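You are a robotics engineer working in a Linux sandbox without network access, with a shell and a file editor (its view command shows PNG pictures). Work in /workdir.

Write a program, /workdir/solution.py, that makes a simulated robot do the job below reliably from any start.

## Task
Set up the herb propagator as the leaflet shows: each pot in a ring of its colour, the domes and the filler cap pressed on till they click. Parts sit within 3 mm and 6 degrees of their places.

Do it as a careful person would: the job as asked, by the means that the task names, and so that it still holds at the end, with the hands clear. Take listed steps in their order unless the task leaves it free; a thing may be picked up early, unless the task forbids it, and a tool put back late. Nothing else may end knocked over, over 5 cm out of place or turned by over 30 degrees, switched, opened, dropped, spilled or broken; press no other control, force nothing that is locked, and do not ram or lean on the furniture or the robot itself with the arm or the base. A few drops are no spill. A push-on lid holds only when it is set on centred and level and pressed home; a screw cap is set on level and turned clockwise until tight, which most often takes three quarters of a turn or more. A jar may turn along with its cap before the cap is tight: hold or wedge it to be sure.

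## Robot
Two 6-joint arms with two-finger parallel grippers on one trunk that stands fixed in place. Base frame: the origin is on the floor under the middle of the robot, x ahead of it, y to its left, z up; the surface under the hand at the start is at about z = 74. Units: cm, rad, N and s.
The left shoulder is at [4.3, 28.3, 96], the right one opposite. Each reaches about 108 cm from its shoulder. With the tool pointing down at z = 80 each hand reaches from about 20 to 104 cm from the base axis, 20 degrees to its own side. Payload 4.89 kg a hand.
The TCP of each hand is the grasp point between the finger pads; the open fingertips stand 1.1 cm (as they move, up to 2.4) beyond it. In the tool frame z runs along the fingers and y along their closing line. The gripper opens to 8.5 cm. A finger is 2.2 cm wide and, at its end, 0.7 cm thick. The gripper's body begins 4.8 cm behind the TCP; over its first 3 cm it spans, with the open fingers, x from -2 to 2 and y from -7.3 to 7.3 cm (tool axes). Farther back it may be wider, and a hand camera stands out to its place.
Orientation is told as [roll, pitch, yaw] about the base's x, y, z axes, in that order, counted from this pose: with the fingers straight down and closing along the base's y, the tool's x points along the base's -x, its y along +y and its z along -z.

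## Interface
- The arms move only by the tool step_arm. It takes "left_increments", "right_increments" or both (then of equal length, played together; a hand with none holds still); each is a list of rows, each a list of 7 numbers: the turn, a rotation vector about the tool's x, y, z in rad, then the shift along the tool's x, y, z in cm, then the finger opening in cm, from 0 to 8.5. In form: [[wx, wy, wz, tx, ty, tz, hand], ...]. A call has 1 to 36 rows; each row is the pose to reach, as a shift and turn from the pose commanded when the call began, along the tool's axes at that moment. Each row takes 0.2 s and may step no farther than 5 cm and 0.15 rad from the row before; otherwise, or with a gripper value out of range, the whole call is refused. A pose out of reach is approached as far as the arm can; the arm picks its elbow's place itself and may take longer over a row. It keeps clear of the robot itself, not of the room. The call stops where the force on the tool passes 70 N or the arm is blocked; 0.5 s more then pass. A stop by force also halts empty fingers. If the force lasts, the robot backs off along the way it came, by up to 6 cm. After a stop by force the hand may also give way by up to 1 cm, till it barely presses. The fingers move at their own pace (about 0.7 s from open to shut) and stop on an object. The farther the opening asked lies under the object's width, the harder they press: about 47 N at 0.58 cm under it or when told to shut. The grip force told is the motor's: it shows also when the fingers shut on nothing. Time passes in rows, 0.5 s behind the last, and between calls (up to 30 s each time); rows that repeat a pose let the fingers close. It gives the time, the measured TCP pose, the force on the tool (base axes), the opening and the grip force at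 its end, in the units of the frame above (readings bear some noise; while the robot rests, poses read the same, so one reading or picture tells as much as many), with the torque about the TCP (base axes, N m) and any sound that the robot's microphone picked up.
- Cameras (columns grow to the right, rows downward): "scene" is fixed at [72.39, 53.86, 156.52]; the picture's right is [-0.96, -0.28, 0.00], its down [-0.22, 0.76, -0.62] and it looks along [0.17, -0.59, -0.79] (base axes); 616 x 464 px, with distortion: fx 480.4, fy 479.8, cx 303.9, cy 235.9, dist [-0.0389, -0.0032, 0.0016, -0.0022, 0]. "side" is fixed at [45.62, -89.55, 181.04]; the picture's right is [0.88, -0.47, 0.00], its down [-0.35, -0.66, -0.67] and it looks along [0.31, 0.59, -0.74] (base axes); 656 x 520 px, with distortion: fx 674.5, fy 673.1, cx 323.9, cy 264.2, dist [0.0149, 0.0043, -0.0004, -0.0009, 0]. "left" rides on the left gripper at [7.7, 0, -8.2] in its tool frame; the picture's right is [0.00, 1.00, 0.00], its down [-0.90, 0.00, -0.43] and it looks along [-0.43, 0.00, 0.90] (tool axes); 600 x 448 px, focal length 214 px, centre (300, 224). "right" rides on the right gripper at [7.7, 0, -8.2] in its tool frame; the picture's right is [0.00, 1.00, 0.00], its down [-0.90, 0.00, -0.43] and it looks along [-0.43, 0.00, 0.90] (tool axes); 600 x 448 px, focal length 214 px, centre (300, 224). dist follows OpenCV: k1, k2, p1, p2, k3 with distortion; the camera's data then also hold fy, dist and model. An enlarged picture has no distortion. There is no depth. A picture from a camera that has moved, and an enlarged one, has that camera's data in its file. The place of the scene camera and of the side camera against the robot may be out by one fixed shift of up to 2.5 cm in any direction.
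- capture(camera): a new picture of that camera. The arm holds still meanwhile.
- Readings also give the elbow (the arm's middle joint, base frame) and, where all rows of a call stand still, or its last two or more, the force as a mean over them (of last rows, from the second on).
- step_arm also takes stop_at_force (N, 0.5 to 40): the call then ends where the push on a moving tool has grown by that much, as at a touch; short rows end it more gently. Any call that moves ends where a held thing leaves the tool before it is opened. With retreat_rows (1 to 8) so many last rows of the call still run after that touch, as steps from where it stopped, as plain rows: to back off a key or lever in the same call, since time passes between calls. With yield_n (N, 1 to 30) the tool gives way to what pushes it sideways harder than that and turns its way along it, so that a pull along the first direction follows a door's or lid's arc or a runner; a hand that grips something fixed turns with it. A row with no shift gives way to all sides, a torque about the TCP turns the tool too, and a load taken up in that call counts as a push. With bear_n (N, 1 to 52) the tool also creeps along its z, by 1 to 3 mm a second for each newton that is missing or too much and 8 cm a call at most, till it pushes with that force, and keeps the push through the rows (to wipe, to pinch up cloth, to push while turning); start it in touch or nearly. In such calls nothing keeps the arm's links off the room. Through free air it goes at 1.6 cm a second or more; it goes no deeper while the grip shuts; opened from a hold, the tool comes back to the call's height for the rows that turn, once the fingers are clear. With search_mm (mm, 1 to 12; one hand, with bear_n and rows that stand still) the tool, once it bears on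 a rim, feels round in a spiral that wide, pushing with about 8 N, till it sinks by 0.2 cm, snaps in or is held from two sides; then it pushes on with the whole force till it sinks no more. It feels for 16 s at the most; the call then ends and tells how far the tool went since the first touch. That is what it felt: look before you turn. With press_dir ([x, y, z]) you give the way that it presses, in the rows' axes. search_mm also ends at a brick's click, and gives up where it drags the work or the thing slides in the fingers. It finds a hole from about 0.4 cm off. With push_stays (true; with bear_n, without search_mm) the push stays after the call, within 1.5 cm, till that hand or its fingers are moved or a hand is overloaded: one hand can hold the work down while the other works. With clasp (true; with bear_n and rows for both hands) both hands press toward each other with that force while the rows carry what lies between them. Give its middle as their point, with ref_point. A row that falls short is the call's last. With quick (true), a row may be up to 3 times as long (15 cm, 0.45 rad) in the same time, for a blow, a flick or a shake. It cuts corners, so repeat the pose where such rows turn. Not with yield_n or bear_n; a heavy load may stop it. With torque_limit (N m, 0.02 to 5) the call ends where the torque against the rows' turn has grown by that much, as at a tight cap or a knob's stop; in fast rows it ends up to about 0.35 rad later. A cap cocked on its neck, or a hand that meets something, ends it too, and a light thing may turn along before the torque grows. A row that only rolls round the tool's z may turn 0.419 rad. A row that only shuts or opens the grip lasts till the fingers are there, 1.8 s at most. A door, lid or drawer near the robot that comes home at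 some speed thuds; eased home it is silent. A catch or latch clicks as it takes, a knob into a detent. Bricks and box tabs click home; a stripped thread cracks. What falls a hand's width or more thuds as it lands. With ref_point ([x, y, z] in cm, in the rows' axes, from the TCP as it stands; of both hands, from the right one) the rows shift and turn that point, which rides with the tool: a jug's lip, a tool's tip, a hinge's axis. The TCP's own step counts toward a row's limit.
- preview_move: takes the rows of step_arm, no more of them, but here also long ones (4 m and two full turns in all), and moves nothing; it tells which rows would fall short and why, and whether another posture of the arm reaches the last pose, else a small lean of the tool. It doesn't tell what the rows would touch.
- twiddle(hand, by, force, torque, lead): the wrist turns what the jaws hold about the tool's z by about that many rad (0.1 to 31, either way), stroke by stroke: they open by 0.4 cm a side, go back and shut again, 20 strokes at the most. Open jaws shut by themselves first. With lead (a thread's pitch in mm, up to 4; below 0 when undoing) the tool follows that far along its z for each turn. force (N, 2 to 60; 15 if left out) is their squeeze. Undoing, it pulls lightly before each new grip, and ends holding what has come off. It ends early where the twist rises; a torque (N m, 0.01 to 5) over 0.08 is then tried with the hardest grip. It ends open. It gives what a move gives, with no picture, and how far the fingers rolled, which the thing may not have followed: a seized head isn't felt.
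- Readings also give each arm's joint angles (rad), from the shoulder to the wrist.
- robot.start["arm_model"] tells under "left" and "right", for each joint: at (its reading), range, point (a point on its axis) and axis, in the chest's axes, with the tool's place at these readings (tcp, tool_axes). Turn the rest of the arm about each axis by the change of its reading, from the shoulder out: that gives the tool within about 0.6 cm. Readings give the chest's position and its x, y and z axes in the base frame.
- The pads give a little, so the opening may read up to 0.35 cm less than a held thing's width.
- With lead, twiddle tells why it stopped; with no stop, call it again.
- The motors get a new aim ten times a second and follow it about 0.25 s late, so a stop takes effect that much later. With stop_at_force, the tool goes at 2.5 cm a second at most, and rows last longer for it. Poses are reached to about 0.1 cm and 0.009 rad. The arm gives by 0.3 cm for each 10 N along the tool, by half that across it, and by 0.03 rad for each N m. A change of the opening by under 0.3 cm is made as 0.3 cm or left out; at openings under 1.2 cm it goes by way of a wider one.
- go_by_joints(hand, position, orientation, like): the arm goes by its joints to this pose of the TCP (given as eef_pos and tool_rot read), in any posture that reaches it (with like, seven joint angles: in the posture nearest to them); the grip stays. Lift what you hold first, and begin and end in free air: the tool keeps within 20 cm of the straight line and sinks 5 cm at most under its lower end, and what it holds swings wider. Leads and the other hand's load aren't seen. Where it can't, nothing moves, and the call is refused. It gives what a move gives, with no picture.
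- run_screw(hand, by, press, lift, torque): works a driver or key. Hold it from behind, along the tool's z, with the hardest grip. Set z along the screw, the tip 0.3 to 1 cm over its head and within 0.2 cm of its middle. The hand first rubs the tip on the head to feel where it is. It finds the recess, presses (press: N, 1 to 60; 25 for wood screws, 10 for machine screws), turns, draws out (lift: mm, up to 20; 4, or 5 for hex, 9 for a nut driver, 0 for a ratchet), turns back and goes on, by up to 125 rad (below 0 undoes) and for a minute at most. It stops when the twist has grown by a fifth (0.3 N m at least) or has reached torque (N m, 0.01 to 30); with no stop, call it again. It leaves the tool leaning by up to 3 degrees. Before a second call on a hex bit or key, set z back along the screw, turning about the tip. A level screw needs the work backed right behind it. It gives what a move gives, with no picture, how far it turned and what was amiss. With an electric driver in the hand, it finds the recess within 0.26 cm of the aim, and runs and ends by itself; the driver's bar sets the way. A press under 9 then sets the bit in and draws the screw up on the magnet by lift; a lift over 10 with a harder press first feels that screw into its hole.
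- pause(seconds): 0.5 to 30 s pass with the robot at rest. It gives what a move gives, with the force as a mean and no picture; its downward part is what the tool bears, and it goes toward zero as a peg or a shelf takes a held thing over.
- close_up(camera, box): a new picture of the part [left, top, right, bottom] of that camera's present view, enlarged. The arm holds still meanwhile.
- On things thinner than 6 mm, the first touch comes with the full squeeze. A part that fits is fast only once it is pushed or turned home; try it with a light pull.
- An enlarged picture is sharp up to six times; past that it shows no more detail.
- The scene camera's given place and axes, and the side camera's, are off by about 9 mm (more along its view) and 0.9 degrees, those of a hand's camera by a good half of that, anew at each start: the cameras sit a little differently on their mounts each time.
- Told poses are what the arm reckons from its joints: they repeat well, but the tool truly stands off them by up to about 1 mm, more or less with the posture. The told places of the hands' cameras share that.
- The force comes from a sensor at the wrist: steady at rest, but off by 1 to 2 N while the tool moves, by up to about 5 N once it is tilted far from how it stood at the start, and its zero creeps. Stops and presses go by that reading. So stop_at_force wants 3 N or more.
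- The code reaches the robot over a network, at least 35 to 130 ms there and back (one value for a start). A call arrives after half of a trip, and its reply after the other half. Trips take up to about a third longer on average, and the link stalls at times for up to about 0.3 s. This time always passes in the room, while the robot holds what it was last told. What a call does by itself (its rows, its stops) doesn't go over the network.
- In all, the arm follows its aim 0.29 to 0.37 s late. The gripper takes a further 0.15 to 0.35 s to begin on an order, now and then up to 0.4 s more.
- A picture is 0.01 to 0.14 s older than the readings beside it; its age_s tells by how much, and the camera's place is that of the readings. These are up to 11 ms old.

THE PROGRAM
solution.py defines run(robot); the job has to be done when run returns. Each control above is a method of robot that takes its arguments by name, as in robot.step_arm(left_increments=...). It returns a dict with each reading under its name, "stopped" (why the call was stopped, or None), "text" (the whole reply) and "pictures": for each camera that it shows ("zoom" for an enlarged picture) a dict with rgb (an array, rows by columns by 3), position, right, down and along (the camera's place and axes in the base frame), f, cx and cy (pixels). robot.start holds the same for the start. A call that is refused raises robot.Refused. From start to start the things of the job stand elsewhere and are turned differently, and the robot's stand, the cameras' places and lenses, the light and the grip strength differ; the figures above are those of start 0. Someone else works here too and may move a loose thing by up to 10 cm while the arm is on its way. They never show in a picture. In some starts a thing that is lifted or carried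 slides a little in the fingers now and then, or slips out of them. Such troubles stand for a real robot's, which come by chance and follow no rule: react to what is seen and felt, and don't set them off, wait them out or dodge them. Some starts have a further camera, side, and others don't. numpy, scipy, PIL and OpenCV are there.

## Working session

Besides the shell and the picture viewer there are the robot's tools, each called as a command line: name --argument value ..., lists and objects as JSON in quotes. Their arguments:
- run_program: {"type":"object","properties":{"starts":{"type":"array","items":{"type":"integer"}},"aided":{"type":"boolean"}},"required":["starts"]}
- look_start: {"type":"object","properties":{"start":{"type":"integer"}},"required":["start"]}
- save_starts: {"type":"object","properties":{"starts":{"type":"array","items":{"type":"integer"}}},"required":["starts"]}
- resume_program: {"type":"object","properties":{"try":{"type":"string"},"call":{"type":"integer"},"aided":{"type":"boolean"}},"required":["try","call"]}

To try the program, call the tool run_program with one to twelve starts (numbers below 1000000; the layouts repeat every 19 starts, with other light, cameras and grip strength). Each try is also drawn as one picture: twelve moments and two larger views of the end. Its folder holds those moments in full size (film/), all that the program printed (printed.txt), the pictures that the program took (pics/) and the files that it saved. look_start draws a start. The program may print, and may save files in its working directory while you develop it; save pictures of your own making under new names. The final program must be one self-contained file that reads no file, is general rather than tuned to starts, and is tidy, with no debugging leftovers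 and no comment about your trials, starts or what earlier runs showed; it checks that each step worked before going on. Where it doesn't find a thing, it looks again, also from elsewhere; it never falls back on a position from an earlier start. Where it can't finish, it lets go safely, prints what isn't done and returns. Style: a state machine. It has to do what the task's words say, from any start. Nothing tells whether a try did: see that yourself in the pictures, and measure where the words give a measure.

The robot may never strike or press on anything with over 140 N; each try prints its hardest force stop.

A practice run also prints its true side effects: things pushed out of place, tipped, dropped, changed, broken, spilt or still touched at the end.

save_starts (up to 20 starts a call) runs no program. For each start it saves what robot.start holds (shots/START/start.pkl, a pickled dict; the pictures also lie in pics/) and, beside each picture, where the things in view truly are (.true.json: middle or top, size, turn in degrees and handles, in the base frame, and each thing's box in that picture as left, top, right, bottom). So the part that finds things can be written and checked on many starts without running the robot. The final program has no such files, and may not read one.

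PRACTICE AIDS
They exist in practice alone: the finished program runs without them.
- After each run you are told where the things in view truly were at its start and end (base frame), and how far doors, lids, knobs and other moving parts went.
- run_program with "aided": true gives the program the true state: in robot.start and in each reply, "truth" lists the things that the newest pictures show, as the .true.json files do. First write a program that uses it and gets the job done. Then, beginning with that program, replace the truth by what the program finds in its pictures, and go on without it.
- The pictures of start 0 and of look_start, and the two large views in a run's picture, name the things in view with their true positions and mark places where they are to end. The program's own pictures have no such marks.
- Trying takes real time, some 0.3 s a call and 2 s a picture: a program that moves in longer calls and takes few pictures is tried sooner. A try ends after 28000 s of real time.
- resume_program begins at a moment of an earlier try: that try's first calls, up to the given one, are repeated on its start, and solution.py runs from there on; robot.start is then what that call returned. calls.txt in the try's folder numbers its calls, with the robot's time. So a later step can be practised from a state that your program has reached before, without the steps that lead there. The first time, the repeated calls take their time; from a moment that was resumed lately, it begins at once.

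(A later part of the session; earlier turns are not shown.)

View /workdir/v/a.png

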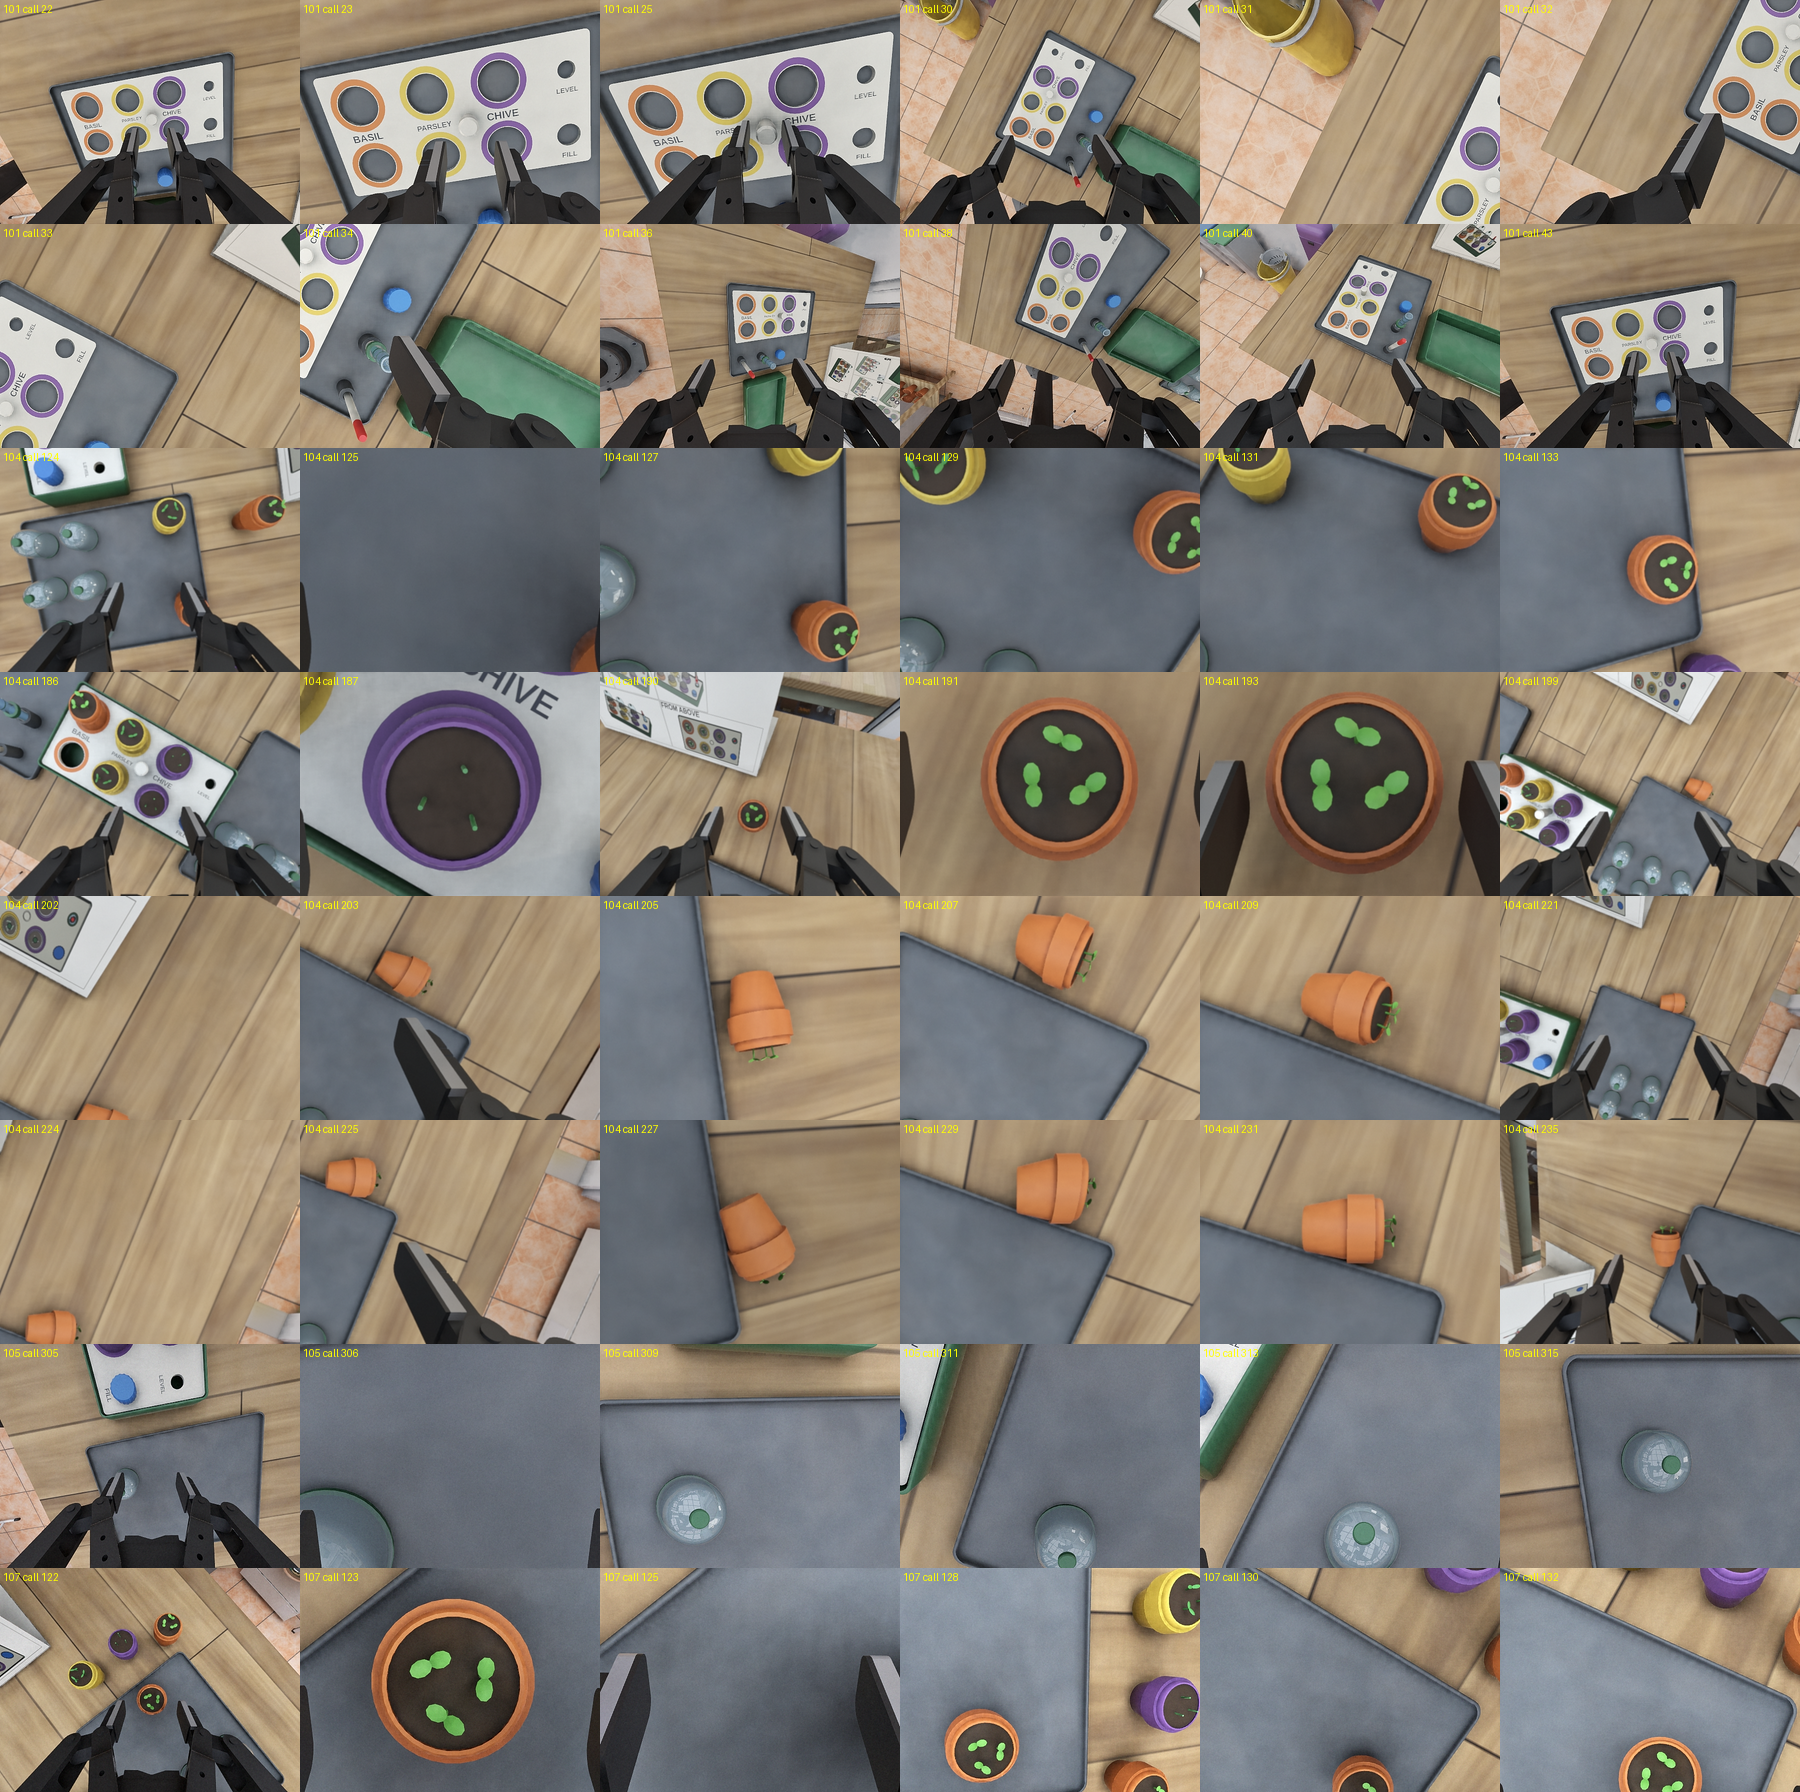

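```bash
cd /workdir && cat > /tmp/tol.py <<'E'
import numpy as np
# start: trough, deck, tube, float, cap, 2 orange, 2 yellow, 2 purple, 5 domes (true x y at the end of run 043)
R={97:"82.8 6.9 82.9 6.9 86.1 -5.0 86.1 -5.0 78.8 -4.8 86.9 17.1 79.7 17.5 86.6 9.6 79.5 9.9 79.1 2.3 86.3 2.0 79.1 2.3 79.5 9.9 86.3 2.0 79.7 17.5 86.6 9.6",
98:"82.8 -3.4 82.9 -3.4 87.2 -15.0 87.2 -14.9 80.0 -15.3 85.9 7.3 78.7 6.8 79.2 -0.8 86.3 -0.4 79.6 -8.3 86.9 -7.9 79.6 -8.3 79.2 -0.8 78.7 6.8 86.9 -7.9 86.3 -0.4",
99:"84.8 -13.1 84.9 -13.1 89.2 -24.6 89.2 -24.6 81.9 -25.1 87.9 -2.4 80.7 -2.9 88.3 -10.1 81.2 -10.5 88.7 -17.7 81.6 -18.1 81.2 -10.5 80.7 -2.9 81.6 -18.1 87.9 -2.4 88.7 -17.7",
100:"85.0 -3.0 85.1 -3.1 88.6 -14.8 88.6 -14.9 81.4 -14.8 81.5 7.4 88.7 7.4 88.7 -0.3 81.5 -0.2 81.4 -7.9 88.6 -7.8 81.4 -7.9 81.5 -0.2 88.6 -7.8 81.5 7.4 88.7 -0.3",
101:"84.4 -2.9 84.5 -3.0 88.4 -14.8 88.3 -14.8 81.1 -14.9 80.7 7.3 87.9 7.4 88.1 -0.1 80.9 -0.2 81.0 -7.9 88.2 -7.8 81.0 -7.9 80.9 -0.2 88.2 -7.8 80.7 7.3 88.1 -0.1",
102:"83.4 -3.4 83.5 -3.4 87.6 -15.1 87.6 -15.2 80.3 -15.4 79.6 6.9 86.7 7.1 87.0 -0.5 79.8 -0.8 80.1 -8.4 87.3 -8.1 80.1 -8.4 79.8 -0.8 87.3 -8.1 79.6 6.9 87.0 -0.5",
103:"85.0 -3.0 85.1 -2.9 88.7 -14.7 88.7 -14.6 81.5 -14.7 81.5 7.6 88.7 7.5 88.7 -0.1 81.5 -0.1 81.5 -7.7 88.7 -7.7 81.5 -7.7 81.5 -0.1 88.7 -7.7 81.5 7.6 88.7 -0.1",
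104:"85.0 -3.0 85.1 -2.9 88.7 -14.6 88.6 -14.7 81.5 -14.7 81.5 7.4 88.8 7.5 88.8 -0.1 81.6 -0.1 81.6 -7.7 88.7 -7.7 81.6 -7.7 81.6 -0.1 88.7 -7.7 81.5 7.4 88.8 -0.1",
105:"85.1 -8.0 85.2 -7.9 88.8 -19.7 88.8 -19.8 81.5 -19.7 88.8 2.5 81.6 2.5 88.8 -5.1 81.6 -5.1 88.8 -12.7 81.6 -12.7 81.6 -12.7 81.6 2.5 81.6 -5.1 88.8 -12.7 88.8 2.5",
106:"82.7 -8.4 82.7 -8.3 86.6 -20.1 86.6 -20.1 79.4 -20.2 78.9 2.0 86.2 2.2 79.0 -5.6 86.4 -5.5 79.3 -13.2 86.4 -13.1 79.3 -13.2 78.9 2.0 79.0 -5.6 86.4 -13.1 86.2 2.2",
107:"85.0 7.0 85.0 7.0 88.7 -4.8 88.6 -4.9 81.5 -4.8 88.6 17.4 81.4 17.3 88.7 9.8 81.5 9.8 81.4 2.1 88.7 2.2 81.4 2.1 81.5 9.8 88.7 2.2 81.4 17.3 88.7 9.8",
108:"83.7 -4.0 83.8 -4.1 87.6 -15.8 87.5 -15.8 80.3 -15.9 80.0 6.3 87.2 6.4 87.4 -1.2 80.1 -1.3 80.3 -8.9 87.5 -8.8 80.3 -8.9 80.1 -1.3 87.5 -8.8 80.0 6.3 87.4 -1.2"}
Y={97:-92,98:-87,99:-87,100:-90,101:-89,102:-88,103:-90,104:-90,105:-90,106:-89,107:-90,108:-89}
for s,t in R.items():
    v=np.array(t.split(),float); p=v[::2]+1j*v[1::2]; out=[]
    for yaw in np.radians(Y[s]+np.linspace(-.5,.5,11)):
        q=(p-p[1])*np.exp(-1j*yaw)
        out.append([abs(q[2]-(11.8+3.6j)),abs(q[4]-(11.8-3.6j)),max(min(abs(q[5+k]-(x+y*1j)) for y in(3.6,-3.6)) for k,x in enumerate((-10.4,-10.4,-2.8,-2.8,4.8,4.8)))])
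    o=min(out,key=lambda o:np.sum(np.square(o)))
    print(s,'mm: deck %.1f tube %.1f cap %.1f pots %.1f float %.1f domes %.1f | worst at told yaw %.1f'%(10*abs(p[1]-p[0]),*(10*np.array(o)),10*abs(p[3]-p[2]),10*max(np.abs(d-p[5:11]).min() for d in p[11:]),10*max(out[5])))
E
python /tmp/tol.py; echo; grep -n "open(\|pickle\|truth\|_log\|print(\|^import\|^from" solution.py; grep -n -i "trial\|earlier run\|debug\|TODO" solution.py; python -m pyflakes solution.py 2>&1 | head -5; cat runs/043_start104/printed.txt | head -5
```

```text
97 mm: deck 1.0 tube 0.6 cap 0.7 pots 1.1 float 0.0 domes 0.0 | worst at told yaw 1.3
98 mm: deck 1.0 tube 0.4 cap 1.0 pots 1.3 float 1.0 domes 0.0 | worst at told yaw 1.9
99 mm: deck 1.0 tube 0.8 cap 0.9 pots 1.1 float 0.0 domes 0.0 | worst at told yaw 1.4
100 mm: deck 1.4 tube 1.3 cap 0.8 pots 1.4 float 1.0 domes 0.0 | worst at told yaw 1.4
101 mm: deck 1.4 tube 1.0 cap 0.4 pots 0.9 float 1.0 domes 0.0 | worst at told yaw 1.1
102 mm: deck 1.0 tube 0.8 cap 0.8 pots 0.9 float 1.0 domes 0.0 | worst at told yaw 1.0
103 mm: deck 1.4 tube 0.0 cap 0.0 pots 1.0 float 1.0 domes 0.0 | worst at told yaw 1.0
104 mm: deck 1.4 tube 1.0 cap 0.0 pots 1.0 float 1.4 domes 0.0 | worst at told yaw 1.0
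105 mm: deck 1.4 tube 0.4 cap 0.6 pots 0.4 float 1.0 domes 0.0 | worst at told yaw 1.0
106 mm: deck 1.0 tube 0.9 cap 0.4 pots 1.8 float 0.0 domes 0.0 | worst at told yaw 1.6
107 mm: deck 0.0 tube 0.3 cap 0.3 pots 1.2 float 1.4 domes 0.0 | worst at told yaw 1.0
108 mm: deck 1.4 tube 0.6 cap 0.8 pots 0.8 float 1.0 domes 0.0 | worst at told yaw 1.2

8:import re
9:from dataclasses import dataclass, field
10:from functools import lru_cache
12:import cv2
13:import numpy as np
14:from scipy import ndimage
15:from scipy.spatial.transform import Rotation
1978:        print("Not done: " + "; ".join(undone) if undone else "The propagator is set up.")
python3.13: No module named pyflakes
The propagator is set up.
```

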